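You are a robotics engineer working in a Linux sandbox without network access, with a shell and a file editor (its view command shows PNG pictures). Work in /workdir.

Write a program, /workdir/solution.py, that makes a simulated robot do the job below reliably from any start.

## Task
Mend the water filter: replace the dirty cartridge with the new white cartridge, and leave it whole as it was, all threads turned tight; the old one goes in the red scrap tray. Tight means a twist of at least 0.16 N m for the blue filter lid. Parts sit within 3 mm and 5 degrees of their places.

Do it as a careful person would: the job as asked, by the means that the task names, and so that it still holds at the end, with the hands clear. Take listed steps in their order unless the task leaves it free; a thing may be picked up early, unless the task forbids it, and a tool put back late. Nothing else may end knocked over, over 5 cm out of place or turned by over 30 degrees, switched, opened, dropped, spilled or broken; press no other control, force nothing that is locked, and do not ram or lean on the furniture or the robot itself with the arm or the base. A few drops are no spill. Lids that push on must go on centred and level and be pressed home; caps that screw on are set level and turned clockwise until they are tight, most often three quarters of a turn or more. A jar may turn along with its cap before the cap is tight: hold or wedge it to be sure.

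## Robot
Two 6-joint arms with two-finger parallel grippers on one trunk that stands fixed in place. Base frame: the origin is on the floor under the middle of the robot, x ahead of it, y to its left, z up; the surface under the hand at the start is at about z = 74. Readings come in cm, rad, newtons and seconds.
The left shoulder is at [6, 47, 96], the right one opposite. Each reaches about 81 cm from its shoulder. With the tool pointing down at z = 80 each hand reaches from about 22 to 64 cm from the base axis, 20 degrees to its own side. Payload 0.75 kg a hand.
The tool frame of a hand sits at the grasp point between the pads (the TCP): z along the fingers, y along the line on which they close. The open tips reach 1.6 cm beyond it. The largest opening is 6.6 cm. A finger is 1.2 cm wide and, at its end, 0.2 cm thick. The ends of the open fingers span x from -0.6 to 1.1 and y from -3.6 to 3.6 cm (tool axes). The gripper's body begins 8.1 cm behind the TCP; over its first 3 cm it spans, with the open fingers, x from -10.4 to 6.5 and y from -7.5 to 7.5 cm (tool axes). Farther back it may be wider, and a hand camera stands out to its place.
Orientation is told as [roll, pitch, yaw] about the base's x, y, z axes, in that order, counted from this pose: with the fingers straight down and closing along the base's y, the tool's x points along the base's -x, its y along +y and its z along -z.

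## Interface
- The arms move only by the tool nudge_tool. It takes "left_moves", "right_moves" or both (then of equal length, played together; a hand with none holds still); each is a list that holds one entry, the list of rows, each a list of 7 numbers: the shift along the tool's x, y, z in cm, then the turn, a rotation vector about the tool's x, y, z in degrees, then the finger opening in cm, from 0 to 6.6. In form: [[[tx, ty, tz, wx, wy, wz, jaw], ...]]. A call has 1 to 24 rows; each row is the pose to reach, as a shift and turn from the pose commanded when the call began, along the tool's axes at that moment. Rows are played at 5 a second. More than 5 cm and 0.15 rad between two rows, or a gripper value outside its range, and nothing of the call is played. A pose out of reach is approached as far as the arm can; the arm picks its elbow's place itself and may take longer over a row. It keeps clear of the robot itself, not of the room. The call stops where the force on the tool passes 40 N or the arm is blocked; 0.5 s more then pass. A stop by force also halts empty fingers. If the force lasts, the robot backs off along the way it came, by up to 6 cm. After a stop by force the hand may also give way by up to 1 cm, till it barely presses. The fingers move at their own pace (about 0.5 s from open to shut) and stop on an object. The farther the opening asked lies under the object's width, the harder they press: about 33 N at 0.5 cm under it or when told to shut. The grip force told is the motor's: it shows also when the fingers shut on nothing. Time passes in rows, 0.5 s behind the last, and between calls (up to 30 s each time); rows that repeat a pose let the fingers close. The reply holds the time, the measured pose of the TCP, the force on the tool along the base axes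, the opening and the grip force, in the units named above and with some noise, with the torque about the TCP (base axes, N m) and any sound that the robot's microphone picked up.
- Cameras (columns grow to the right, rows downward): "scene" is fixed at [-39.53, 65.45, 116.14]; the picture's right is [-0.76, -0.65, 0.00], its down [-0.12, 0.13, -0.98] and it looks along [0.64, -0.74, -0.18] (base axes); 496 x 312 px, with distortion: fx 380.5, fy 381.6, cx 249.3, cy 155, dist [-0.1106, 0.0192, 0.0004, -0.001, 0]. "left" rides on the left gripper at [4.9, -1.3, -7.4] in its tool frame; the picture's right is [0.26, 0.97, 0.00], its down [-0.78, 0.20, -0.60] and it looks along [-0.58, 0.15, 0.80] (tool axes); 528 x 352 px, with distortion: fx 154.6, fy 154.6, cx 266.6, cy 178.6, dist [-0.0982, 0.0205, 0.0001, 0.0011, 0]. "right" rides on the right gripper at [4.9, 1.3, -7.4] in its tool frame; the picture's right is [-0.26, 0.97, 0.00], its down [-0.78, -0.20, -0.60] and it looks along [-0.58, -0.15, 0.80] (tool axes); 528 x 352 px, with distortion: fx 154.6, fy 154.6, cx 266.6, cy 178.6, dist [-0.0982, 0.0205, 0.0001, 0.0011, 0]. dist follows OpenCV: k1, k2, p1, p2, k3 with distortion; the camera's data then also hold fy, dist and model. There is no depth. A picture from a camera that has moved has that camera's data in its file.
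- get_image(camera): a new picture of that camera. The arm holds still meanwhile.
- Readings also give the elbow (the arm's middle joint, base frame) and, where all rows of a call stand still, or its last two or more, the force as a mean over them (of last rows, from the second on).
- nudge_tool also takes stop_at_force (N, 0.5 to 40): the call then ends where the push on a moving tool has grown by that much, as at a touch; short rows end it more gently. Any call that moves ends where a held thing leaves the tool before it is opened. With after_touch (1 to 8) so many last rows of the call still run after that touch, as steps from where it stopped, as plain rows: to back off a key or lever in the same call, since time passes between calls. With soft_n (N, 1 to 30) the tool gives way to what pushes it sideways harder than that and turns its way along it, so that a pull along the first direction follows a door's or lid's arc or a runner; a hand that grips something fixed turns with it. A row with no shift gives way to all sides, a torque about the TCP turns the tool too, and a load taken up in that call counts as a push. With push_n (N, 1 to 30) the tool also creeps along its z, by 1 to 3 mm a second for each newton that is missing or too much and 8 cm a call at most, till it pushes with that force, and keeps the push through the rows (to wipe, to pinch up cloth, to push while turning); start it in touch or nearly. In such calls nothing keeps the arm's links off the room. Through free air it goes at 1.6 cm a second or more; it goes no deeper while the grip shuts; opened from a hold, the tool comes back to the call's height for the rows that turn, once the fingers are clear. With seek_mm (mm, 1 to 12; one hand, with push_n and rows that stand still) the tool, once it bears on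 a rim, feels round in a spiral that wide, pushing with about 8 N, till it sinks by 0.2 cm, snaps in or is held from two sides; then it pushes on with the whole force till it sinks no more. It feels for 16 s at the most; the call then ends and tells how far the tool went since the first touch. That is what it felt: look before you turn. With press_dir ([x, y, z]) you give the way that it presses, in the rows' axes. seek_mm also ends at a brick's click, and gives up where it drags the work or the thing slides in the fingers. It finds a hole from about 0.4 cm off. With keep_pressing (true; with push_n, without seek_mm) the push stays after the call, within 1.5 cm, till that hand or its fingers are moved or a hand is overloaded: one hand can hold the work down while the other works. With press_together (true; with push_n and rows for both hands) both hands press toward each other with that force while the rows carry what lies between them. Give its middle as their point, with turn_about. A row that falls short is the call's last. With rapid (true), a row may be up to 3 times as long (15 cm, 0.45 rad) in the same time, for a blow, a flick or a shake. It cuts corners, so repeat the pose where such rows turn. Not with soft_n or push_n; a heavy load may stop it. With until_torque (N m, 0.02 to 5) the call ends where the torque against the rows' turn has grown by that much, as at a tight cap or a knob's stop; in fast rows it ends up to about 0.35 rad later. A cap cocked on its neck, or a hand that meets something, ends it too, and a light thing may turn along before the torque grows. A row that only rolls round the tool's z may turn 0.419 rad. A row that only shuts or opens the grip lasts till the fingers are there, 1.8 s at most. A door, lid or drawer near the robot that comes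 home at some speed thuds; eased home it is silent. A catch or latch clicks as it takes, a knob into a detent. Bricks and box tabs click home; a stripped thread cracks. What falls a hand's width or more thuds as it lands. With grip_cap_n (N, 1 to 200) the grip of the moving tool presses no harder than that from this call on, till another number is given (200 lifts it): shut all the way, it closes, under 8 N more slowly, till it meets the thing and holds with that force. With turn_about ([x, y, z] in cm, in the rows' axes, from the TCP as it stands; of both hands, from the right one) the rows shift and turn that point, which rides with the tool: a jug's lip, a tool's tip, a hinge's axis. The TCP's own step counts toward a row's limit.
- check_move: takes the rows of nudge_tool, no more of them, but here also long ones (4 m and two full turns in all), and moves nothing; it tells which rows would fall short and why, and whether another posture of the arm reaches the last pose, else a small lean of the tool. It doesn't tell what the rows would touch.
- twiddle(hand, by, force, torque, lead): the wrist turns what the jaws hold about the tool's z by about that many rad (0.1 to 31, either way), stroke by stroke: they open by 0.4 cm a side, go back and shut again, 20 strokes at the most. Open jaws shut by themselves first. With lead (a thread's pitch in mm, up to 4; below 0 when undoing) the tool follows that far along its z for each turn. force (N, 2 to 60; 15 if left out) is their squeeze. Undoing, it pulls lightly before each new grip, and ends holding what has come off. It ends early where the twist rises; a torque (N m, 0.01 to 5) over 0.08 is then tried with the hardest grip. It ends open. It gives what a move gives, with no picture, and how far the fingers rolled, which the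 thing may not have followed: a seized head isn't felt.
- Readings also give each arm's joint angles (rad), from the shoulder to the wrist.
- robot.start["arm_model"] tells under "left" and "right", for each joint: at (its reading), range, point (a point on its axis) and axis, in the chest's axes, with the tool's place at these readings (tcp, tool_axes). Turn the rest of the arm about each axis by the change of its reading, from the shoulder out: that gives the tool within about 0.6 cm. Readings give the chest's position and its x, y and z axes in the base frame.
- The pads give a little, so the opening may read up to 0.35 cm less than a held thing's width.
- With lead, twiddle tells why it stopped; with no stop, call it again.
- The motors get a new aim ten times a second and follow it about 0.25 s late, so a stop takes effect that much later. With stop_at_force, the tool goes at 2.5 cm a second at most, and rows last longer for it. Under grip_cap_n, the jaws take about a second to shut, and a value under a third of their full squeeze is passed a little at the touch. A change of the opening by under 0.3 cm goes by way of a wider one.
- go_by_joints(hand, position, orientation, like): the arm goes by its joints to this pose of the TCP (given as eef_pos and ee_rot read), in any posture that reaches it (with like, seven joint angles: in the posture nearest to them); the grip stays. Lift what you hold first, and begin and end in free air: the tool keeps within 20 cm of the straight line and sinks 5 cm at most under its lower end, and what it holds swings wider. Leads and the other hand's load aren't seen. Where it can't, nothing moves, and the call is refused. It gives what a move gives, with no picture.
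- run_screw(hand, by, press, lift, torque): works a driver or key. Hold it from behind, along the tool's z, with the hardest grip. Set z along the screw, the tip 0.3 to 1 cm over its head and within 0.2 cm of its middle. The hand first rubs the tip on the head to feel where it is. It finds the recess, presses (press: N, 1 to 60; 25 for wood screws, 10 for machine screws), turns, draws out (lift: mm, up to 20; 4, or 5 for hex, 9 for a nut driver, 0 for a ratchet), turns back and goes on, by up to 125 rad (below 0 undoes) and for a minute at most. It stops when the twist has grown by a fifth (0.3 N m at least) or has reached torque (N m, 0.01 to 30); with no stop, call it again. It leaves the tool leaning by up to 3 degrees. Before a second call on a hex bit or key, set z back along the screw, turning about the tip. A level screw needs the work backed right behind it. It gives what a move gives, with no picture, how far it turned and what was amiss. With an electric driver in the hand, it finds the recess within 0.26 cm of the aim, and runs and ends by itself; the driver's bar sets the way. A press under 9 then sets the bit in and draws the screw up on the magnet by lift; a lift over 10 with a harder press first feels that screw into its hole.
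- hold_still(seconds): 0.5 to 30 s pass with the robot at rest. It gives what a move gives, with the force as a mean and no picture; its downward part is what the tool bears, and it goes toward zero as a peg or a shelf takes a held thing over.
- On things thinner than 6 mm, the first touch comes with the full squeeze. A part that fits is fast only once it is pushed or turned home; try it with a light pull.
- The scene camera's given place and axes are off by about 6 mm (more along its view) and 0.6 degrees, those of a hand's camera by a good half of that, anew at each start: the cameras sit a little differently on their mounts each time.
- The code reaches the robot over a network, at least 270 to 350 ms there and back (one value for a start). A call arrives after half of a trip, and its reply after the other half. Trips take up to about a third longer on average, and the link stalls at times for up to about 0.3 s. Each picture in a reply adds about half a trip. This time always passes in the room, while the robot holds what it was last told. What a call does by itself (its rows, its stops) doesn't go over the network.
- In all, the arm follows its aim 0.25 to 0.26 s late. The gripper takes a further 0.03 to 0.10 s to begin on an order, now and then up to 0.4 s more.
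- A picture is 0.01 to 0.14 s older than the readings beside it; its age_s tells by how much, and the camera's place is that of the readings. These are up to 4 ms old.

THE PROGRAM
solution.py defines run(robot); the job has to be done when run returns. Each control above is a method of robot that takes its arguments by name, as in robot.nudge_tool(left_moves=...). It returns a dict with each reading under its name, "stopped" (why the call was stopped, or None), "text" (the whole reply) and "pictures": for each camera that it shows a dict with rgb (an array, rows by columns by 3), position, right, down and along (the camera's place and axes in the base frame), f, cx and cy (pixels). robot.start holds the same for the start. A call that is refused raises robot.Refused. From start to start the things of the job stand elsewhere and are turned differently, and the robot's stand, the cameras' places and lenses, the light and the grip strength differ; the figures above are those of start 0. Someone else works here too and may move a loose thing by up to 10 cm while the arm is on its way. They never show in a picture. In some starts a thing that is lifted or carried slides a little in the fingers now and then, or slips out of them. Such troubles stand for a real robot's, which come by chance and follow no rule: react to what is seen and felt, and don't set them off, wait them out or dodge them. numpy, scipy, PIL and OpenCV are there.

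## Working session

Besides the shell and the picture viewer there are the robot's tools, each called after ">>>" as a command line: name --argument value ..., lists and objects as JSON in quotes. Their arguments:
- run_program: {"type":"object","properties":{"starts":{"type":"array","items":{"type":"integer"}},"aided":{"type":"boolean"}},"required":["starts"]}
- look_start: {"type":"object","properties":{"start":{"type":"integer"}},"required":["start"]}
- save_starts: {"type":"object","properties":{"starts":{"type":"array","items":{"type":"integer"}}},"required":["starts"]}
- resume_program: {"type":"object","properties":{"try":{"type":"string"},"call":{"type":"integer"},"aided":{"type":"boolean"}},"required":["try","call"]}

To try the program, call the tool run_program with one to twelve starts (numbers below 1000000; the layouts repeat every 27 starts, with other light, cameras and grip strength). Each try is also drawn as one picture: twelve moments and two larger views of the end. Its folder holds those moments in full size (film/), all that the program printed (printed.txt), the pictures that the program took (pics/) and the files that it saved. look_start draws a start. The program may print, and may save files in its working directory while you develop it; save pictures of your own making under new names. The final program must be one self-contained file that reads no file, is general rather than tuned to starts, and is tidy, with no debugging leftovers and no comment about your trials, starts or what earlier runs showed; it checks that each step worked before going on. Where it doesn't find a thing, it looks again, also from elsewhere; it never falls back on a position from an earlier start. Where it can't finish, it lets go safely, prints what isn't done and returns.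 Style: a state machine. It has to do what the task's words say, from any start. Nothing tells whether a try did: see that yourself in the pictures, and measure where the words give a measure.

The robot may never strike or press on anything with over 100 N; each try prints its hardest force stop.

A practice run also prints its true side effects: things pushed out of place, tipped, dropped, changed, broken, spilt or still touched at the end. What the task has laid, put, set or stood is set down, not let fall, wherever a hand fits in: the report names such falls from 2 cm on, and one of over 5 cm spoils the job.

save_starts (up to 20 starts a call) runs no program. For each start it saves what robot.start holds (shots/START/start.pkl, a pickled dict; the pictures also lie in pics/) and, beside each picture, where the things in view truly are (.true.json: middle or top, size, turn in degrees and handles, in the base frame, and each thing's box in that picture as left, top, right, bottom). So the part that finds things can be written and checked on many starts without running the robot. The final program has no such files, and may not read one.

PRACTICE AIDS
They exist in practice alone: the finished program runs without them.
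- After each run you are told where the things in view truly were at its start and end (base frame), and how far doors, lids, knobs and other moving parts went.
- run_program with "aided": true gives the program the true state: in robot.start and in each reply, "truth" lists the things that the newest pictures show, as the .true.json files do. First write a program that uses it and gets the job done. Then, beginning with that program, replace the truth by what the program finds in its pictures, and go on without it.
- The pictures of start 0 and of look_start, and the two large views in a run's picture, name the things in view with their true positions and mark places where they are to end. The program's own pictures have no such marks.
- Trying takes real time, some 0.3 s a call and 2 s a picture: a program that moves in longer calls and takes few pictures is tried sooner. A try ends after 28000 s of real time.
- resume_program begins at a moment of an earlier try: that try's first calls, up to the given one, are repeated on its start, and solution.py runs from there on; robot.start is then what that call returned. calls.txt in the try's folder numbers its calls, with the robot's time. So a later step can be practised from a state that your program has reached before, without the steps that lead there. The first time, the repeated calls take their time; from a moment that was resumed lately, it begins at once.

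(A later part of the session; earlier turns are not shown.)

```bash
cd /workdir; cat $(ls -d runs/* | tail -1)/dev.txt | cut -c1-200 | sed 's/  */ /g; s/, /,/g'
```

```text
[10] cap [ 42.28 -10.25 92.1 ] [ 0. -17.3 45.4] F[1.3,1.6,0.3] Tz-0.04 j1.26/25.9 yello [42.6,-9.6,90.1] y-74.0 t1
[12] [ 42.31 -10.33 94.42] [ -0. -16.7 45.4] F[0.5,-0.7,-4.0] Tz-0.02 j1.26/25.9 yello [42.5,-9.6,92.5] y-74.0 t1
[25] dn 79.5 [29.95 1.37 79.64] [ 0.2 -17.5 63.6] F[0.9,1.4,3.8] Tz-0.01 j1.26/25.7 yello [30.2,2.0,77.6] y-56.0 t0
[26] dn 79.1 [29.92 1.26 79.11] [ -0.5 -17. 63.8] F[-0.4,-0.2,2.0] Tz0.0 j1.26/26.3 yello [30.2,1.8,77.0] y-56.0 t1
[27] dn 78.6 [29.84 1.4 78.67] [ -0.2 -17.4 63.8] F[-0.1,1.5,6.4] Tz0.05 j1.26/26.4 yello [30.1,2.0,76.6] y-56.0 t0
[30] yello [29.8,2.0,76.6] y-49.0 t0 | cap h [30.0,2.0,75.1] y-90.0 t0
[42] dirty [ 42.41 -10.16 89.35] [ -0.1 -27.5 45.1] F[-1.1,-1.4,0.1] Tz0.0 j3.81/26.1 dirty [42.6,-9.6,83.8] y-78.0 t0
[43] [ 42.27 -10.23 90.25] [ -0.1 -27.3 45.5] F[0.5,0.1,-4.4] Tz0.0 j3.81/25.9 dirty [42.5,-9.6,84.7] y-77.0 t0 | water [42.5,-9.5,80.5] y-78.0 t0
[44] [ 42.35 -10.22 92.03] [ -0.1 -27.6 45.5] F[0.3,-0.4,-5.7] Tz-0.02 j3.81/26.5 dirty [42.5,-9.6,86.4] y-78.0 t0 | water [42.5,-9.5,80.5] y-78.0 t0
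[45] [ 42.47 -10. 95.18] [ 0.3 -27.4 45.3] F[3.0,3.1,-2.8] Tz0.02 j3.81/25.7 dirty [42.6,-9.3,89.6] y-77.0 t1 | water [42.5,-9.5,80.5] y-78.0 t0
[46] [ 42.5 -10.13 98.38] [ 0. -27.9 45.2] F[0.6,0.1,-5.3] Tz-0.01 j3.81/26.4 dirty [42.7,-9.4,92.8] y-78.0 t1 | water [42.5,-9.5,80.5] y-78.0 t0
[47] [ 42.44 -10.19 100.81] [ -0. -28. 45.7] F[1.3,0.6,-5.2] Tz-0.03 j3.81/26.6 dirty [42.5,-9.5,95.2] y-77.0 t1 | water [42.5,-9.5,80.5] y-78.0 t0
[53] dn 87.7 [ 39.02 -32.65 87.62] [ 0.1 -27.4 23.5] F[-4.1,-1.0,0.9] Tz-0.01 j3.81/25.9 dirty [39.5,-32.1,82.1] y-100.0 t1
[54] dn 87.1 [ 38.87 -32.41 86.95] [ -0.2 -27.7 23.7] F[1.3,-1.3,2.9] Tz-0.01 j3.81/26.6 dirty [39.3,-31.9,81.4] y-100.0 t0
[55] dn 86.6 [ 38.84 -32.39 86.34] [ -0.2 -27. 23.9] F[-4.3,-1.9,2.1] Tz0.03 j3.81/25.9 dirty [39.2,-31.9,80.8] y-99.0 t0
[56] dn 86.0 [ 39.1 -32.42 86.03] [ 0. -27.6 24. ] F[-0.4,0.5,8.9] Tz0.02 j3.81/25.8 dirty [39.5,-31.9,80.5] y-99.0 t1
[59] dirty [39.4,-31.9,80.5] y-99.0 t0
[74] white [47.73 4. 86.2 ] [ 0.2 -27.6 51. ] F[-7.0,-8.6,-0.3] Tz-0.06 j3.81/25.8 white [47.8,4.5,80.1] y-99.0 t0
[83] [ 42.42 -10.1 99.61] [ -0.1 -27.4 45.7] F[-6.7,-5.6,-2.2] Tz-0.06 j3.81/26.0 white [42.5,-9.5,93.5] y-104.0 t0 | water [42.5,-9.5,80.5] y-78.0 t0
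[84] dn 99.1 [42.38 -9.98 99.27] [ 0.4 -27.8 45.5] F[0.4,0.3,2.2] Tz0.05 j3.81/26.3 white [42.4,-9.4,93.2] y-105.0 t0 | water [42.5,-9.5,80.5] y-78.0 t0
[85] dn 98.6 [ 42.55 -10.12 98.37] [ -0.1 -27.2 45.1] F[0.9,-1.3,1.9] Tz-0.03 j3.81/25.7 white [42.6,-9.6,92.3] y-105.0 t0 | water [42.5,-9.5,80.5] y-78.0 t0
[86] dn 98.0 [ 42.42 -10.16 98. ] [ -0.2 -27.2 45.8] F[4.2,4.7,1.3] Tz-0.01 j3.81/25.5 white [42.5,-9.6,91.9] y-104.0 t0 | water [42.5,-9.5,80.5] y-78.0 t0
[87] dn 97.5 [ 42.35 -10.25 97.27] [ -0.1 -27.5 45.3] F[5.4,5.0,0.7] Tz-0.01 j3.81/25.8 white [42.4,-9.7,91.2] y-105.0 t0 | water [42.5,-9.5,80.5] y-78.0 t0
[88] dn 94.6 [ 42.39 -10.08 94.31] [ 0. -27.3 45.4] F[1.2,1.2,3.1] Tz0.04 j3.81/25.9 white [42.5,-9.6,88.2] y-105.0 t0 | water [42.5,-9.5,80.5] y-78.0 t0
[89] dn 92.0 [42.27 -9.96 91.6 ] [ 0.1 -27.3 45.9] F[0.7,0.5,2.8] Tz0.0 j3.78/25.3 white [42.4,-9.5,85.5] y-110.0 t0 | water [42.5,-9.5,80.5] y-78.0 t0
[90] dn 91.1 [ 42.36 -10.17 90.78] [ 0.2 -27.5 45. ] F[-0.6,2.3,3.0] Tz0.01 j3.78/25.4 white [42.5,-9.7,84.6] y-111.0 t0 | water [42.5,-9.5,80.5] y-78.0 t0
[91] dn 90.6 [ 42.37 -10.16 90.36] [ 0.1 -27.2 45.1] F[-3.3,-1.2,2.1] Tz0.05 j3.78/25.6 white [42.5,-9.6,84.2] y-111.0 t0 | water [42.5,-9.5,80.5] y-78.0 t0
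[92] dn 90.2 [ 42.3 -10.14 89.94] [ -0. -27.4 45.5] F[0.4,1.4,2.2] Tz0.02 j3.78/25.2 white [42.5,-9.6,83.8] y-110.0 t0 | water [42.5,-9.5,80.5] y-78.0 t0
[93] dn 89.7 [ 42.51 -10.03 89.85] [ 0.1 -28. 45.4] F[-0.4,0.6,8.9] Tz0.02 j3.78/25.3 white [42.6,-9.5,83.7] y-110.0 t0 | water [42.5,-9.5,80.5] y-78.0 t0
[94] dn 89.2 [42.62 -9.94 89.85] [ 0.1 -29. 45.4] F[0.9,2.0,15.6] Tz0.04 j3.78/24.7 white [42.7,-9.5,83.7] y-111.0 t1 | water [42.5,-9.5,80.5] y-78.0 t0
[97] white [42.6,-9.5,83.7] y-111.0 t0 | water [42.5,-9.5,80.5] y-78.0 t0
```

```bash
cd /workdir && ls -la . src dev runs && cat src/10_base.py src/20_arm.py
```

```text
.:
total 72
drwxr-xr-x  9 agent agent  4096 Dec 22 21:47 .
drwxr-xr-x 22 root  root   4096 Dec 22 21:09 ..
drwxr-xr-x  2 agent agent  4096 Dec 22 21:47 dev
drwxr-xr-x  2 agent agent  4096 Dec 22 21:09 pics
drwxr-xr-x 11 agent agent  4096 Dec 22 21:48 runs
drwxr-xr-x 29 agent agent  4096 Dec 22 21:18 shots
-rw-r--r--  1 agent agent 31713 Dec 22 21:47 solution.py
drwxr-xr-x  2 agent agent  4096 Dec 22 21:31 src
drwxr-xr-x  3 agent agent  4096 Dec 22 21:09 start0
drwxr-xr-x  2 agent agent  4096 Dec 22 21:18 view

dev:
total 92
drwxr-xr-x 2 agent agent 4096 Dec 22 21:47 .
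drwxr-xr-x 9 agent agent 4096 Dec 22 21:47 ..
-rw-r--r-- 1 agent agent 3044 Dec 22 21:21 base.py
-rw-r--r-- 1 agent agent 1078 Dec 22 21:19 e1.py
-rw-r--r-- 1 agent agent 1326 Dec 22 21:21 e2.py
-rw-r--r-- 1 agent agent  712 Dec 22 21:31 e3.py
-rw-r--r-- 1 agent agent  418 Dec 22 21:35 e4.py
-rw-r--r-- 1 agent agent 1218 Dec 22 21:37 e5.py
-rw-r--r-- 1 agent agent  854 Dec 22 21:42 e6.py
-rw-r--r-- 1 agent agent 2505 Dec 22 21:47 e7.py
-rw-r--r-- 1 agent agent 1832 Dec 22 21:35 ecommon.py
-rw-r--r-- 1 agent agent  295 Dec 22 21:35 emb.py
-rw-r--r-- 1 agent agent  661 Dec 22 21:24 lag.py
-rw-r--r-- 1 agent agent 1739 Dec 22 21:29 lag2.py
-rw-r--r-- 1 agent agent   68 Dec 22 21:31 mk.sh
-rw-r--r-- 1 agent agent  767 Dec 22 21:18 mont.py
-rw-r--r-- 1 agent agent 1888 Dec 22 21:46 off.py
-rw-r--r-- 1 agent agent  842 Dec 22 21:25 r1.py
-rw-r--r-- 1 agent agent 1803 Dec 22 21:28 r2.py
-rw-r--r-- 1 agent agent  676 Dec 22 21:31 rec.py
-rw-r--r-- 1 agent agent 5096 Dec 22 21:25 reg.py
-rw-r--r-- 1 agent agent 1998 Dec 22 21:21 vis.py

runs:
total 44
drwxr-xr-x 11 agent agent 4096 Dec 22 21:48 .
drwxr-xr-x  9 agent agent 4096 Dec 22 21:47 ..
drwxr-xr-x  4 agent agent 4096 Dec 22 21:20 003_start0
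drwxr-xr-x  4 agent agent 4096 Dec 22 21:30 004_start11
drwxr-xr-x  4 agent agent 4096 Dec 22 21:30 004_start3
drwxr-xr-x  4 agent agent 4096 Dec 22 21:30 004_start7
drwxr-xr-x  4 agent agent 4096 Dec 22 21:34 005_start11
drwxr-xr-x  4 agent agent 4096 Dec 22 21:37 006_start11
drwxr-xr-x  4 agent agent 4096 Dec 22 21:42 007_start11
drwxr-xr-x  4 agent agent 4096 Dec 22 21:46 008_start11
drwxr-xr-x  4 agent agent 4096 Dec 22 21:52 009_start11

src:
total 40
drwxr-xr-x 2 agent agent  4096 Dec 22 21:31 .
drwxr-xr-x 9 agent agent  4096 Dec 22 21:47 ..
-rw-r--r-- 1 agent agent  1082 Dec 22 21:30 10_base.py
-rw-r--r-- 1 agent agent  6178 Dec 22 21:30 20_arm.py
-rw-r--r-- 1 agent agent 10621 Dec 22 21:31 30_view.py
-rw-r--r-- 1 agent agent  4984 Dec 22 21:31 40_fit.py
import cv2
import numpy as np
from scipy.optimize import least_squares
from scipy.spatial.transform import Rotation

TABLE = 74.0
OPEN = 6.6
UP = np.array([0.0, 0.0, 1.0])
FINGERS_DOWN = np.diag([-1.0, 1.0, -1.0])
DEG = np.pi / 180


class Trouble(Exception):
    """A step did not work."""


# ---------------------------------------------------------------- geometry

def norm(v):
    return float(np.linalg.norm(v))


def turn(vector):
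    return cv2.Rodrigues(np.asarray(vector, float))[0]


def turn_vector(matrix):
    return Rotation.from_matrix(matrix).as_rotvec()


def tool_axes(yaw, lean=0.0):
    """Fingers down, then leaned toward the heading `yaw`."""
    return turn(UP * yaw) @ turn([0, -lean, 0]) @ FINGERS_DOWN


def at(xy, z):
    return np.array([xy[0], xy[1], z], float)


def wrap(angle, period=2 * np.pi):
    return (angle + period / 2) % period - period / 2


def blur(image, sigma):
    return cv2.GaussianBlur(image, (0, 0), sigma)


def sample(image, uv):
    return cv2.remap(image, np.clip(uv, -1e4, 1e4).astype(np.float32), None, cv2.INTER_LINEAR)


# ---------------------------------------------------------------- arms

class Chain:
    """The nominal kinematics of an arm."""

    def __init__(self, start, side):
        model = start["arm_model"][side]
        origin, axes = np.array(start["chest position"]), np.array(start["chest axes"])
        self.used = [i for i, axis in enumerate(model["axis"]) if norm(axis) > 0.5]
        self.zero = np.array(model["at"])[self.used]
        self.limits = np.array(model["range"])[self.used]
        self.points = np.array(model["point"])[self.used] @ axes + origin
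        self.axes = np.array(model["axis"])[self.used] @ axes
        self.axes /= np.linalg.norm(self.axes, axis=1, keepdims=True)
        self.tcp = np.array(model["tcp"]) @ axes + origin
        self.tool = Rotation.from_matrix((np.array(model["tool_axes"]) @ axes).T).as_matrix()

    def forward(self, q):
        """The tool's place, its axes and the Jacobian."""
        rot, shift, axes, points = np.eye(3), np.zeros(3), [], []
        for axis, point, angle in zip(self.axes, self.points, q - self.zero):
            axes.append(rot @ axis)
            points.append(rot @ point + shift)
            rot = rot @ turn(axis * angle)
            shift = points[-1] - rot @ point
        p = rot @ self.tcp + shift
        return p, rot @ self.tool, np.vstack([np.cross(axes, p - np.array(points)).T, np.array(axes).T])

    def inverse(self, p, rot, q):
        """The joint angles for a pose, found from q, and by how many cm they miss it."""
        q = np.array(q, float)
        for _ in range(40):
            now, axes, jac = self.forward(q)
            error = np.r_[p - now, 20 * turn_vector(rot @ axes.T)]
            if norm(error) < 1e-3:
                break
            jac[3:] *= 20
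            step = np.linalg.solve(jac.T @ jac + 0.2 * np.eye(6), jac.T @ error)
            q = np.clip(q + step / max(1, abs(step).max() / 0.3), *self.limits.T)
        return q, norm(error)


class Arm:
    """An arm with soft, sticky joints, moved by the true pose of its tool."""

    STICKING = np.array([0.10, 0.85, 0.35, 0.12, 0.22, 0.25]) * DEG
    SAG = np.array([0.0, -0.5, -0.3, 0.0, 0.0, 0.0]) * DEG

    def __init__(self, robot, side):
        self.robot, self.side = robot, side
        self.chain = Chain(robot.start, side)
        self.shoulder = self.chain.points[1]
        self.errors = np.zeros(12)  # joint offsets, then shift and turn of the camera on its mount
        self.lag = np.zeros(6)      # by how much each joint's aim leads it
        self.jaw = OPEN
        self.read(robot.start)
        p, rot, _ = self.chain.forward(self.q)
        view = View(robot.start["pictures"][side])
        self.mount = rot.T @ (view.p - p), rot.T @ view.rot

    def read(self, reply):
        self.reply = reply
        rot = Rotation.from_euler("xyz", reply[self.side + "_ee_rot"]).as_matrix() @ FINGERS_DOWN
        q = np.array(reply[self.side + "_joint angles"])[self.chain.used]
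        self.q = self.chain.inverse(np.array(reply[self.side + "_eef_pos"]), rot, q)[0]
        self.opening = reply[self.side + "_opening"]

    def pose(self, q=None):
        return self.chain.forward((self.q if q is None else q) + self.errors[:6])[:2]

    def camera(self, q, errors):
        p, rot, _ = self.chain.forward(q + errors[:6])
        return p + rot @ (self.mount[0] + errors[6:9]), rot @ turn(errors[9:]) @ self.mount[1]

    def joints(self, p, rot, near=None):
        q, miss = self.chain.inverse(p, rot, (self.q if near is None else near) + self.errors[:6])
        return q - self.errors[:6], miss

    def heading(self, p):
        return np.arctan2(p[1] - self.shoulder[1], p[0] - self.shoulder[0])

    def aim(self):
        return self.q + self.lag + self.SAG

    def play(self, aims, **options):
        """Send joint aims as rows."""
        p0, rot0, _ = self.chain.forward(self.aim())
        rows = []
        for aim in aims:
            p, rot, _ = self.chain.forward(aim)
            rows.append(np.r_[rot0.T @ (p - p0), turn_vector(rot0.T @ rot) / DEG, self.jaw].round(4).tolist())
        self.read(self.robot.nudge_tool(**{self.side + "_moves": [rows]}, **options))
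        self.lag = aims[-1] - self.SAG - self.q
        if self.reply["stopped"]:
            self.lag = np.clip(self.lag, -self.STICKING, self.STICKING)
        return self.reply["stopped"]

    def move(self, p, rot, step=3.0, swing=0.11, **options):
        """Go straight to a pose, leading each joint by what its friction holds back."""
        self.lag = np.clip(self.lag, -self.STICKING, self.STICKING)
        p0, rot0 = self.pose()
        spin = turn_vector(rot @ rot0.T)
        count = int(np.ceil(max(norm(p - p0) / step, norm(spin) / swing, 1)))
        q, lag, aims = self.q, self.lag, []
        for part in np.arange(1, count + 1) / count:
            new, miss = self.joints(p0 + (p - p0) * part, turn(spin * part) @ rot0, q)
            if miss > 0.5:
                raise Trouble(f"the {self.side} arm cannot reach {np.round(p, 1)}")
            share = np.clip((abs(new - q) - 0.05 * DEG / count) / (0.1 * DEG), 0, 1)
            lag = lag + share * (np.sign(new - q) * self.STICKING - lag)
            q = new
            aims.append(q + lag + self.SAG)
        for first in range(0, count, 24):
            if self.play(aims[first:first + 24], **options):
                break
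        return self.reply["stopped"]

    def settle(self, p, rot, point=(0, 0, 0), within=0.08, height=0.25, tries=8):
        """Correct the pose until a point of the tool is where that pose would have it."""
        goal = p + rot @ point
        for _ in range(tries):
            now, axes = self.pose()
            error = goal - now - axes @ point
            if norm(error[:2]) < within and abs(error[2]) < height and norm(turn_vector(rot @ axes.T)) < 1.2 * DEG:
                return True
            self.move(p, rot)
        return False

    def grip(self, jaw, **options):
        self.jaw = jaw
        self.play([self.aim()] * 3, **options)
        return self.opening

    def look(self):
        return View(self.robot.get_image(camera=self.side)["pictures"][self.side], self)
```

```bash
cd /workdir && cat src/30_view.py src/40_fit.py
```

```text
# ---------------------------------------------------------------- pictures

class View:
    """A picture and the pose of its camera."""

    def __init__(self, picture, arm=None):
        self.rgb = np.asarray(picture["rgb"], np.float32)
        self.p = np.array(picture["position"], float)
        self.rot = Rotation.from_matrix(np.stack([picture[k] for k in ("right", "down", "along")], 1)).as_matrix()
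        self.focal = np.array([picture["f"], picture.get("fy", picture["f"])])
        self.centre = np.array([picture["cx"], picture["cy"]])
        self.dist = np.array(picture.get("dist", np.zeros(5)), float)
        self.arm = arm
        if arm:
            tool = self.rot @ arm.mount[1].T
            self.q = arm.chain.inverse(self.p - tool @ arm.mount[0], tool, arm.q)[0]
            self.opening = arm.opening
            self.p, self.rot = arm.camera(self.q, arm.errors)

    def project(self, points):
        local = (points - self.p) @ self.rot
        depth = np.maximum(local[..., 2], 1e-3)
        x, y = local[..., 0] / depth, local[..., 1] / depth
        r2 = np.minimum(x * x + y * y, 9)
        k1, k2, p1, p2, k3 = self.dist
        gain = 1 + r2 * (k1 + r2 * (k2 + r2 * k3))
        return np.stack([x * gain + 2 * p1 * x * y + p2 * (r2 + 2 * x * x),
                         y * gain + 2 * p2 * x * y + p1 * (r2 + 2 * y * y)], -1) * self.focal + self.centre

    def tool(self):
        """The pose of the tool that carries the camera."""
        rot = self.rot @ (turn(self.arm.errors[9:]) @ self.arm.mount[1]).T
        return self.p - rot @ (self.arm.mount[0] + self.arm.errors[6:9]), rot

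    def correct(self, change):
        self.p, self.rot = self.p + change[:3], turn(change[3:]) @ self.rot

    def off_model(self, errors=None):
        """Shift and turn from where the arm's model puts the camera."""
        p, rot = self.arm.camera(self.q, self.arm.errors if errors is None else errors)
        return np.r_[self.p - p, turn_vector(self.rot @ rot.T)]


def plane(xs, ys, z):
    x, y = np.meshgrid(xs, ys, indexing="ij")
    return np.stack([x, y, np.full_like(x, z)], -1)


class Table:
    """A map of the table's grain. Matching pictures on it tells the cameras' true poses and the arms' errors."""

    PER_CM, CELL = 4, 20
    GRID = plane(np.arange(15, 85, 1 / PER_CM), np.arange(-60, 40, 1 / PER_CM), TABLE)
    CELLS = GRID[CELL // 2::CELL, CELL // 2::CELL]
    ERROR_WEIGHT = 1 / np.r_[np.array([0.7, 0.7, 0.8, 2.5, 2.5, 2.5]) * DEG, [0.4] * 3, [0.4 * DEG] * 3] ** 2
    POSE_WEIGHT = 1 / np.r_[[0.04] * 3, [0.06 * DEG] * 3] ** 2
    ROUGH_WEIGHT = 1 / np.r_[[0.6] * 3, [3 * DEG] * 3] ** 2

    def __init__(self, arms):
        self.arms, self.views, self.map = arms, [], None

    def grain(self, view):
        """The fine pattern of the wood as seen from straight above, and where the view shows it."""
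        if not hasattr(view, "wood"):
            r, g, b = cv2.split(blur(view.rgb, 1.2) + 2)
            wood = ((r > 70) & (r > 1.35 * b) & (g > 1.12 * b) & (r < 2.1 * g) & (r > 1.05 * g)).astype(np.uint8)
            wood = cv2.erode(cv2.dilate(wood, np.ones((3, 3))), np.ones((9, 9)), borderValue=0)
            view.wood = np.dstack([np.log(view.rgb @ np.float32([0.3, 0.55, 0.15]) + 10), wood])
        light, seen = cv2.split(sample(view.wood, view.project(self.GRID)))
        ray = self.GRID - view.p
        seen = ((seen > 0.99) & (np.hypot(ray[..., 0], ray[..., 1]) < -1.5 * ray[..., 2])).astype(np.float32)
        fine, wide = (blur(light * seen, sigma) / (blur(seen, sigma) + 1e-4) for sigma in (0.8, 3.5))
        return (fine - wide) * seen, seen

    @staticmethod
    def flow(view, points):
        """How table points seen by fixed pixels move with the camera's shift and turn."""
        ray = points - view.p
        shift = np.tile(np.eye(2, 3), (len(points), 1, 1))
        shift[:, :, 2] = -ray[:, :2] / ray[:, 2:]
        return np.concatenate([shift, np.cross(ray[:, None], shift)], 2)

    def match(self, first, second):
        """Places where two patterns agree, the small shifts between them there and their weights."""
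        def total(image):
            return cv2.resize(image, self.CELLS.shape[1::-1], interpolation=cv2.INTER_AREA) * self.CELL ** 2

        both = cv2.erode(first[1] * second[1], np.ones((3, 3)))
        gx, gy = (g * both * self.PER_CM for g in np.gradient((first[0] + second[0]) / 2))
        a, b = first[0] * both, second[0] * both
        count = total(both)
        good = (count > 0.3 * self.CELL ** 2) & (total(a * b) > 0.45 * np.sqrt(total(a * a) * total(b * b) + 1e-9))
        tensor = np.stack([total(u * v)[good] for u in (gx, gy) for v in (gx, gy)], 1).reshape(-1, 2, 2)
        spread = np.linalg.inv(tensor + 1e-6 * np.eye(2))
        shifts = np.einsum("nij,nj->ni", spread, np.stack([total(g * (b - a))[good] for g in (gx, gy)], 1))
        noise = 12 * total((b - a) ** 2)[good] / count[good] + 1e-5
        return self.CELLS[good], shifts, np.linalg.inv(spread * noise[:, None, None] + 0.02 ** 2 * np.eye(2))

    @staticmethod
    def normal_equations(jac, shifts, weights, guess):
        rest = shifts + jac @ guess
        misfit = np.einsum("ni,nij,nj->n", rest, weights, rest)
        weighted = jac.transpose(0, 2, 1) @ (weights / (1 + misfit / max(6, 3 * np.median(misfit)))[:, None, None])
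        return (weighted @ jac).sum(0), (weighted @ shifts[..., None]).sum(0)[:, 0]

    def search(self, view, reach):
        """Bring a view that lies up to `reach` cm off onto the map; tells how well they then agree."""
        pattern, seen = self.grain(view)
        far, half = int(reach * self.PER_CM), 18
        padded = np.pad(self.map[0], far)
        points, scores = [], []
        for i in range(half, seen.shape[0] - half, half):
            for j in range(half, seen.shape[1] - half, half):
                patch = np.s_[i - half:i + half, j - half:j + half]
                if seen[patch].mean() < 0.6 or self.map[1][patch].mean() < 0.4:
                    continue
                around = padded[i - half:i + half + 2 * far, j - half:j + half + 2 * far]
                own = (pattern[patch] ** 2).sum() + 1e-6
                other = np.maximum(cv2.matchTemplate(around ** 2, seen[patch], cv2.TM_CCORR), 0) + 0.1 * own
                scores.append(cv2.matchTemplate(around, pattern[patch], cv2.TM_CCORR) / np.sqrt(own * other))
                points.append(self.GRID[i, j])
        count = len(points)
        if count < 5:
            return 0.0
        scores = np.maximum(scores, 0.01) ** 2
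        jac = self.flow(view, np.array(points))
        peaks = np.stack(np.unravel_index(scores.reshape(count, -1).argmax(1), scores.shape[1:]), 1)
        odds = scores.max((1, 2)).astype(float) ** 2
        picks = np.random.default_rng(0).choice(count, (3000, 4), p=odds / odds.sum())
        a = jac[picks].reshape(-1, 8, 6).transpose(0, 2, 1) / 0.15
        b = (peaks[picks].reshape(-1, 8, 1) - far) / self.PER_CM / 0.15
        guesses = np.linalg.solve(a @ a.transpose(0, 2, 1) + np.diag(self.ROUGH_WEIGHT), a @ b)[..., 0]
        cells = np.clip(np.rint(np.einsum("nij,kj->kni", jac, guesses) * self.PER_CM).astype(int) + far, 0, 2 * far)
        agreement = scores[np.arange(count), cells[..., 0], cells[..., 1]].mean(1)
        view.correct(guesses[agreement.argmax()])
        return agreement.max()

    def add(self, view):
        """Take a view into the map, if it fits."""
        view.p, view.rot = view.arm.camera(view.q, view.arm.errors)
        if self.views:
            self.search(view, 8)
            if self.search(view, 2) < 0.25:
                return False
        self.views.append(view)
        self.adjust(2)
        return True

    def adjust(self, rounds):
        """Fit all the map's views and both arms' errors together."""
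        count = len(self.views)
        size = 6 * count + 12 * len(self.arms)
        slots = np.arange(6 * count).reshape(count, 6)
        arm_slots = dict(zip(self.arms, np.arange(6 * count, size).reshape(-1, 12)))
        for _ in range(rounds):
            base, pull = np.zeros((size, size)), np.zeros(size)
            for arm, index in arm_slots.items():
                base[index, index] += self.ERROR_WEIGHT
                pull[index] += self.ERROR_WEIGHT * arm.errors
            for view, slot in zip(self.views, slots):
                off = view.off_model()
                slopes = [(view.off_model(view.arm.errors + d) - off) / 1e-4 for d in np.eye(12) * 1e-4]
                jac, index = np.hstack([np.eye(6), np.transpose(slopes)]), np.r_[slot, arm_slots[view.arm]]
                base[np.ix_(index, index)] += jac.T * self.POSE_WEIGHT @ jac
                pull[index] += jac.T * self.POSE_WEIGHT @ off
            grains = [self.grain(view) for view in self.views]
            pairs = []
            for i in range(count):
                for j in range(i):
                    points, shifts, weights = self.match(grains[i], grains[j])
                    if len(points) > 5:
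                        jac = np.concatenate([self.flow(self.views[i], points), -self.flow(self.views[j], points)], 2)
                        pairs.append((np.r_[slots[i], slots[j]], jac, shifts, weights * 2 / count))
            change = np.zeros(size)
            for _ in range(4):
                matrix, vector = base.copy(), pull.copy()
                for index, *pair in pairs:
                    block, part = self.normal_equations(*pair, change[index])
                    matrix[np.ix_(index, index)] += block
                    vector[index] += part
                change = -np.linalg.solve(matrix, vector)
            for view, slot in zip(self.views, slots):
                view.correct(change[slot])
            for arm, index in arm_slots.items():
                arm.errors = arm.errors + change[index]
        pattern, seen = np.sum([self.grain(view) for view in self.views], 0)
        self.map = pattern / np.maximum(seen, 1), np.minimum(seen, 1)

    def place(self, view):
        """Refine the pose of a view from a calibrated arm."""
        weight = self.POSE_WEIGHT / 9
        for _ in range(4):
            points, shifts, weights = self.match(self.grain(view), self.map)
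            if len(points) < 10:
                break
            jac, change = self.flow(view, points), np.zeros(6)
            for _ in range(4):
                matrix, vector = self.normal_equations(jac, shifts, weights, change)
                change = -np.linalg.solve(matrix + np.diag(weight), vector + weight * view.off_model())
            view.correct(change)
        return view


# ---------------------------------------------------------------- fitting shapes to outlines

def rings(*profile):
    """Points on circles about the z axis, each given as (radius, z)."""
    angles = np.linspace(0, 2 * np.pi, 48, endpoint=False)
    return np.vstack([np.c_[r * np.cos(angles), r * np.sin(angles), np.full(48, z)] for r, z in profile])


def box(half_x, half_y, low, high):
    return np.array([[x, y, z] for x in (-half_x, half_x) for y in (-half_y, half_y) for z in (low, high)])


def silhouette(view, points):
    """The corners of a convex body's outline, as indices."""
    local = (points - view.p) @ view.rot
    flat = local[:, :2] / np.maximum(local[:, 2:], 0.3)
    return cv2.convexHull(flat.astype(np.float32), returnPoints=False)[:, 0]


def outline(view, points, spacing=2.0):
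    """Evenly spaced points of a convex body's outline: their weights on the corners, pixels and outward normals."""
    corners = silhouette(view, points)
    corners = np.r_[corners, corners[0]]
    steps = np.linalg.norm(np.diff(view.project(points[corners]), axis=0), axis=1)
    way = np.r_[0, np.cumsum(np.clip(steps, 1e-6, 400))]
    where = np.interp(np.arange(0, way[-1], spacing), way, np.arange(len(way)))
    edge = np.minimum(where.astype(int), len(steps) - 1)
    mix = np.zeros((len(where), len(points)))
    mix[np.arange(len(edge)), corners[edge]] += 1 - (where - edge)
    mix[np.arange(len(edge)), corners[edge + 1]] += where - edge
    uv = view.project(mix @ points)
    along = view.project(mix @ points + 1e-3 * (points[corners[edge + 1]] - points[corners[edge]])) - uv
    normals = along[:, ::-1] * [1, -1] / (np.linalg.norm(along, axis=1, keepdims=True) + 1e-12)
    return mix, uv, normals


def cover(view, bodies, margin=0):
    """The pixels that convex bodies take up."""
    mask = np.zeros(view.rgb.shape[:2], np.uint8)
    for body in bodies:
        cv2.fillPoly(mask, [np.rint(np.clip(outline(view, body, 4.0)[1], -2000, 2000)).astype(np.int32)], 1)
    return cv2.dilate(mask, np.ones((2 * margin + 1,) * 2)).astype(np.float32)


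def clear_pixels(view):
    """The pixels that the hand's own fingers leave free."""
    p, rot = view.tool()
    gap = view.opening / 2
    finger = np.array([[x, gap + y, z] for z, half, thick in ((1.7, 0.65, 0.3), (-3.5, 1.6, 3.6), (-6.5, 1.9, 3.6))
                       for x in (-half, half) for y in (0, thick)])
    return 1 - cover(view, [p + finger * [1, side, 1] @ rot.T for side in (-1, 1)], 2)


def find_edges(image, free, uv, normals, reach, contrast):
    """How far along each normal the image falls most steeply, and whether it does so clearly."""
    offsets = np.arange(-reach - 1.5, reach + 1.6, 0.5)
    line = uv[:, None] + normals[:, None] * offsets[:, None]
    values, usable = sample(image, line), sample(free, line) > 0.99
    fall = (values[:, :-4] - values[:, 4:]) * (usable[:, :-4] & usable[:, 4:])
    best = 1 + fall[:, 1:-1].argmax(1)
    before, peak, after = (fall[np.arange(len(uv)), best + k] for k in (-1, 0, 1))
    shift = offsets[2 + best] + 0.25 * (after - before) / np.maximum(2 * peak - before - after, 1e-6)
    return shift, (peak > contrast) & (peak >= np.maximum(before, after)) & (np.minimum(before, after) > 0)


def fit_outline(views, shape, guess, spread, reaches=(6, 3, 2), contrast=8):
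    """Fit the numbers of a shape to its edges in the views.

    shape(numbers) lists (points, colour, solid): a convex body, the weights on red, green and blue that make it
    brighter than its surroundings, and whether it hides the other bodies' edges. A colour of None only hides.
    Gives the numbers and the share of the visible outline that lies on an edge.
    """
    guess = numbers = np.array(guess, float)
    for reach in reaches:
        found, visible = [], 0
        parts = shape(numbers)
        for view in views:
            clear = clear_pixels(view)
            for k, (points, colour, _) in enumerate(parts):
                if colour is None:
                    continue
                free = clear * (1 - cover(view, [part[0] for i, part in enumerate(parts) if part[2] and i != k], 1))
                mix, uv, normals = outline(view, points)
                shift, good = find_edges(blur(view.rgb @ np.float32(colour), 0.7), free, uv, normals, reach, contrast)
                visible += (sample(cv2.erode(free, np.ones((3, 3))), uv[None]) > 0.99).sum()
                found.append((view, k, mix[good], (uv + normals * shift[:, None])[good], normals[good]))

        def misses(x):
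            bodies = shape(x)
            gaps = [((view.project(mix @ bodies[k][0]) - uv) * normals).sum(1) for view, k, mix, uv, normals in found]
            return np.concatenate(gaps + [0.5 * (x - guess) / spread])

        result = least_squares(misses, numbers, loss="cauchy", f_scale=max(0.5, reach / 5), x_scale=spread, max_nfev=20)
        numbers = result.x
    return numbers, (abs(result.fun[:-len(guess)]) < 1).sum() / max(visible, 20)
```

```bash
cd /workdir && cat dev/mk.sh dev/rec.py dev/ecommon.py dev/emb.py dev/off.py dev/e7.py
```

```text
cat src/[1-4]*.py dev/rec.py dev/ecommon.py dev/$1.py > solution.py
import pickle
LOG=[]
np.set_printoptions(precision=2,suppress=True,linewidth=200)
class Rec:
    def __init__(s,robot):
        s.r=robot; s.start=robot.start; s.Refused=robot.Refused; LOG.append(('start',{},robot.start)); s.T={}; s.note(robot.start)
    def note(s,o): s.T.update({t['name']:t for t in o.get('truth',[])})
    def __getattr__(s,n):
        def f(**k):
            o=getattr(s.r,n)(**k); LOG.append((n,k,o)); s.note(o); return o
        return f
OUT=[]
def log(*a): OUT.append(f'[{len(LOG)-1}] '+' '.join(map(str,a)))
def save(**k):
    pickle.dump(LOG,open('log.pkl','wb'));open('dev.txt','w').write('\n'.join(OUT)+'\n');pickle.dump(k,open('state.pkl','wb'))
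BLUE=(-1,0,1)
def tr(r,*names):
    return ' | '.join('%s %s y%s t%s'%(n[:5],t.get('centre'),t.get('yaw'),t.get('tilt')) for k in names for n,t in r.T.items() if k in n and 'pizza' not in n)
def st(A):
    p,R=A.pose();o=A.reply;s=A.side
    extra=[l for l in o['text'].split('\n') if not l.startswith(('left_','right_','chest','clock')) and 'joints allow' not in l]
    return '%s %s F%s Tz%s j%.2f/%s %s %s'%(p,Rotation.from_matrix(R@FINGERS_DOWN).as_euler('xyz',degrees=True).round(1),o[s+'_ft_force'],o[s+'_ft_torque'][2],A.opening,o[s+'_grasp_force'],o['stopped'] or '',extra or '')
def fshape(x):
    o=at(x,0);R=turn(UP*x[2])
    return [(o+rings((2.86,86.6),(2.86,91.4)),BLUE,1),(o+box(2.25,.52,91,93.4)@R.T,BLUE,1),(o+rings((3.3,74.4),(3.3,77.2)),BLUE,1),(o+box(6,.9,75,76.8)@R.T,None,1)]
def setup(r):
    A=Arm(r,'right');L=Arm(r,'left');T=Table([A,L])
    for a in (A,L): T.add(View(r.start['pictures'][a.side],a))
    L.move(np.array([40,14,103.]),tool_axes(-.7,.4));T.add(L.look())
    L.move(np.array([30,24,106.]),tool_axes(-.7,.2));T.add(L.look())
    t=r.T['blue filter lid'];h=np.array(t['centre']);yaw=wrap(t['yaw']*DEG+np.pi/2,np.pi)-np.pi/2
    for p,y,l in (([40,-30,105],.5,.3),([34,-8,104],.8,.3),([48,-20,104],.7,.5),(at(h-1,99),1.5,0),(at(h-1,99),0,0),(at(h-1,99),yaw,0)):
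        A.move(np.array(p,float),tool_axes(y,l));T.add(A.look())
    T.adjust(3)
    x,q=fit_outline([v for v in T.views if v.arm is A],fshape,[h[0],h[1],yaw],[1,1,.1],(10,5,3,2));log('lid',x,q,A.errors[:6]/DEG,A.errors[6:9])
    return A,L,T,x
def resumed(r):
    import base64,zlib,types
    start,errors=pickle.loads(zlib.decompress(base64.b64decode(STATE)))
    arms=[]
    for s in('right','left'):
        a=Arm(types.SimpleNamespace(start=start),s);a.robot=r;a.errors=errors[s];a.read(r.start);arms.append(a)
    return arms
import sys,pickle,zlib,base64,numpy as np
run=sys.argv[1];st=pickle.load(open(run+'/log.pkl','rb'))[0][2]
for p in st['pictures'].values(): p['rgb']=np.zeros((2,2,3),np.uint8)
print('STATE=',base64.b64encode(zlib.compress(pickle.dumps((st,pickle.load(open(run+'/state.pkl','rb'))['errors'])))))
"offline helpers"
import glob,pickle,sys,time,types
sys.path.insert(0,'/workdir/dev')
from mont import mont
for _f in sorted(glob.glob('/workdir/src/[1-8]*.py')): exec(compile(open(_f).read(),_f,'exec'))
np.set_printoptions(precision=2,suppress=True,linewidth=200)
def load(run):
    L=pickle.load(open(f'{run}/log.pkl','rb'));rob=types.SimpleNamespace(start=L[0][2])
    arms={s:Arm(rob,s) for s in('right','left')};V={}
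    for i,(n,k,o) in enumerate(L):
        if 'clock' in o:
            for a in arms.values(): a.read(o)
        for c,p in o['pictures'].items():
            v=View(p,arms.get(c));v.truth={t['name']:t for t in o.get('truth',[])};v.i=i;V[i if i else c]=v
    return L,arms,V
def draw(v,parts,size=70,scale=4,centre=None):
    c=np.rint(v.project(np.vstack([p[0] for p in parts]).mean(0) if centre is None else centre)).astype(int)
    M=np.float32([[scale,0,-(c[0]-size)*scale],[0,scale,-(c[1]-size)*scale]])
    im=cv2.warpAffine(v.rgb[...,::-1].astype(np.uint8),M,(2*size*scale,)*2,flags=cv2.INTER_CUBIC)
    for p in parts:
        for u in outline(v,p[0],3.)[1]: cv2.circle(im,tuple(np.rint(np.clip((u-c+size)*scale,-9999,9999)).astype(int).tolist()),1,(0,255,0),-1)
    if v.arm:
        m=cv2.warpAffine(clear_pixels(v),M,(2*size*scale,)*2);im[abs(m-.5)<.15]=(0,0,255)
    return im
def load2(run,first):
    L=pickle.load(open(f'{run}/log.pkl','rb'));rob=types.SimpleNamespace(start=pickle.load(open(f'{first}/log.pkl','rb'))[0][2])
    arms={s:Arm(rob,s) for s in('right','left')};V={};E=pickle.load(open(f'{first}/state.pkl','rb'))['errors']
    for s in arms:arms[s].errors=E[s]
    for i,(n,k,o) in enumerate(L):
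        if 'clock' in o:
            for a in arms.values(): a.read(o)
        for c,p in o['pictures'].items():
            v=View(p,arms.get(c));v.truth={t['name']:t for t in o.get('truth',[])};v.i=i;V[i if i else c]=v
    return L,arms,V
def run(robot):
    r=Rec(robot);A,L=resumed(r);G=np.array([.03,-.48])
    pos=lambda n:np.array(r.T[n]['centre'][:2])+G
    def down(xy,z,R,*names,step=.6):
        z0=A.pose()[0][2]
        for zz in np.linspace(z0,z,int((z0-z)/step)+2)[1:]:
            A.move(at(xy,zz),R,step=.4);log('  dn %.1f'%zz,st(A),tr(r,*names))
    try:
        L.move(np.array([28,18,104.]),tool_axes(-.9,.6))
        x=pos('water filter housing');R=tool_axes(A.heading(x),.3)
        A.jaw=4;A.move(at(x,94.5),R);A.look()
        g=x-R[:2,2]*1.1
        A.move(at(g,93),R);A.settle(at(g,92.1),R,height=.12);A.look();A.grip(0);log('cap',st(A),tr(r,'yellow'))
        A.move(at(g,95),R,step=.6);A.look();log(st(A),tr(r,'yellow'))
        L.move(np.array([35,1,97.]),tool_axes(-1.,.9));L.look();L.move(np.array([26,20,104.]),tool_axes(-.9,.6))
        h=np.array([30,2])+G;R=tool_axes(A.heading(h),.3);g=h-R[:2,2]*1.1
        A.move(at(g,95),R);A.look();A.move(at(g,82),R);A.look();A.settle(at(g,80),R);down(g,78.6,R,'yellow')
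        A.grip(4);A.move(at(g,84),R);A.look();log(tr(r,'yellow','holder'));A.move(at(g,96),R)
        R=tool_axes(A.heading(x),.48);A.jaw=OPEN;A.move(at(x,94),R);A.look()
        g=x-R[:2,2]*.5
        A.move(at(g,90.5),R);A.settle(at(g,89.3),R);A.look();A.grip(0);log('dirty',st(A),tr(r,'dirty'))
        for z in (90.5,92,95,98,100.5):A.move(at(g,z),R,step=.7);log(st(A),tr(r,'dirty','housing'))
        A.look()
        t=np.array([39,-32])+G;R=tool_axes(A.heading(t),.48);A.move(at(t,100),R);A.look();A.move(at(t,88),R);A.look();down(t,86,R,'dirty')
        A.grip(OPEN);A.move(at(t,93),R);A.look();log(tr(r,'dirty'))
        R=tool_axes(A.heading(x),0);A.move(at(x-R[:2,:2]@[4.3,1.2],92),R);A.look()
        R=tool_axes(A.heading(x),.48);A.move(at(x-R[:2,2]*12,88),R);A.look();A.move(at(x,95),R)
        w=pos('white cartridge');R=tool_axes(A.heading(w),.48);g=w-R[:2,2]*.5
        A.move(at(g,92),R);A.look();A.move(at(g,87),R);A.settle(at(g,85.7),R);A.look();A.grip(0);log('white',st(A),tr(r,'white'))
        A.move(at(g,88),R,step=.6);A.look();A.move(at(.5*(g+x),100.5),R)
        R=tool_axes(A.heading(x),.48);g=x-R[:2,2]*.5;A.move(at(g,101),R);A.settle(at(g,99.6),R,R.T@[0,0,-11.7]);A.look();L.look();log(st(A),tr(r,'white','housing'))
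        down(g,97.5,R,'white','housing');down(g,92,R,'white','housing',step=3);down(g,89.2,R,'white','housing')
        A.grip(OPEN);A.move(at(g,94),R);A.look();log(tr(r,'white','housing'))
    finally: save(errors={a.side:a.errors for a in (A,L) if a})
```

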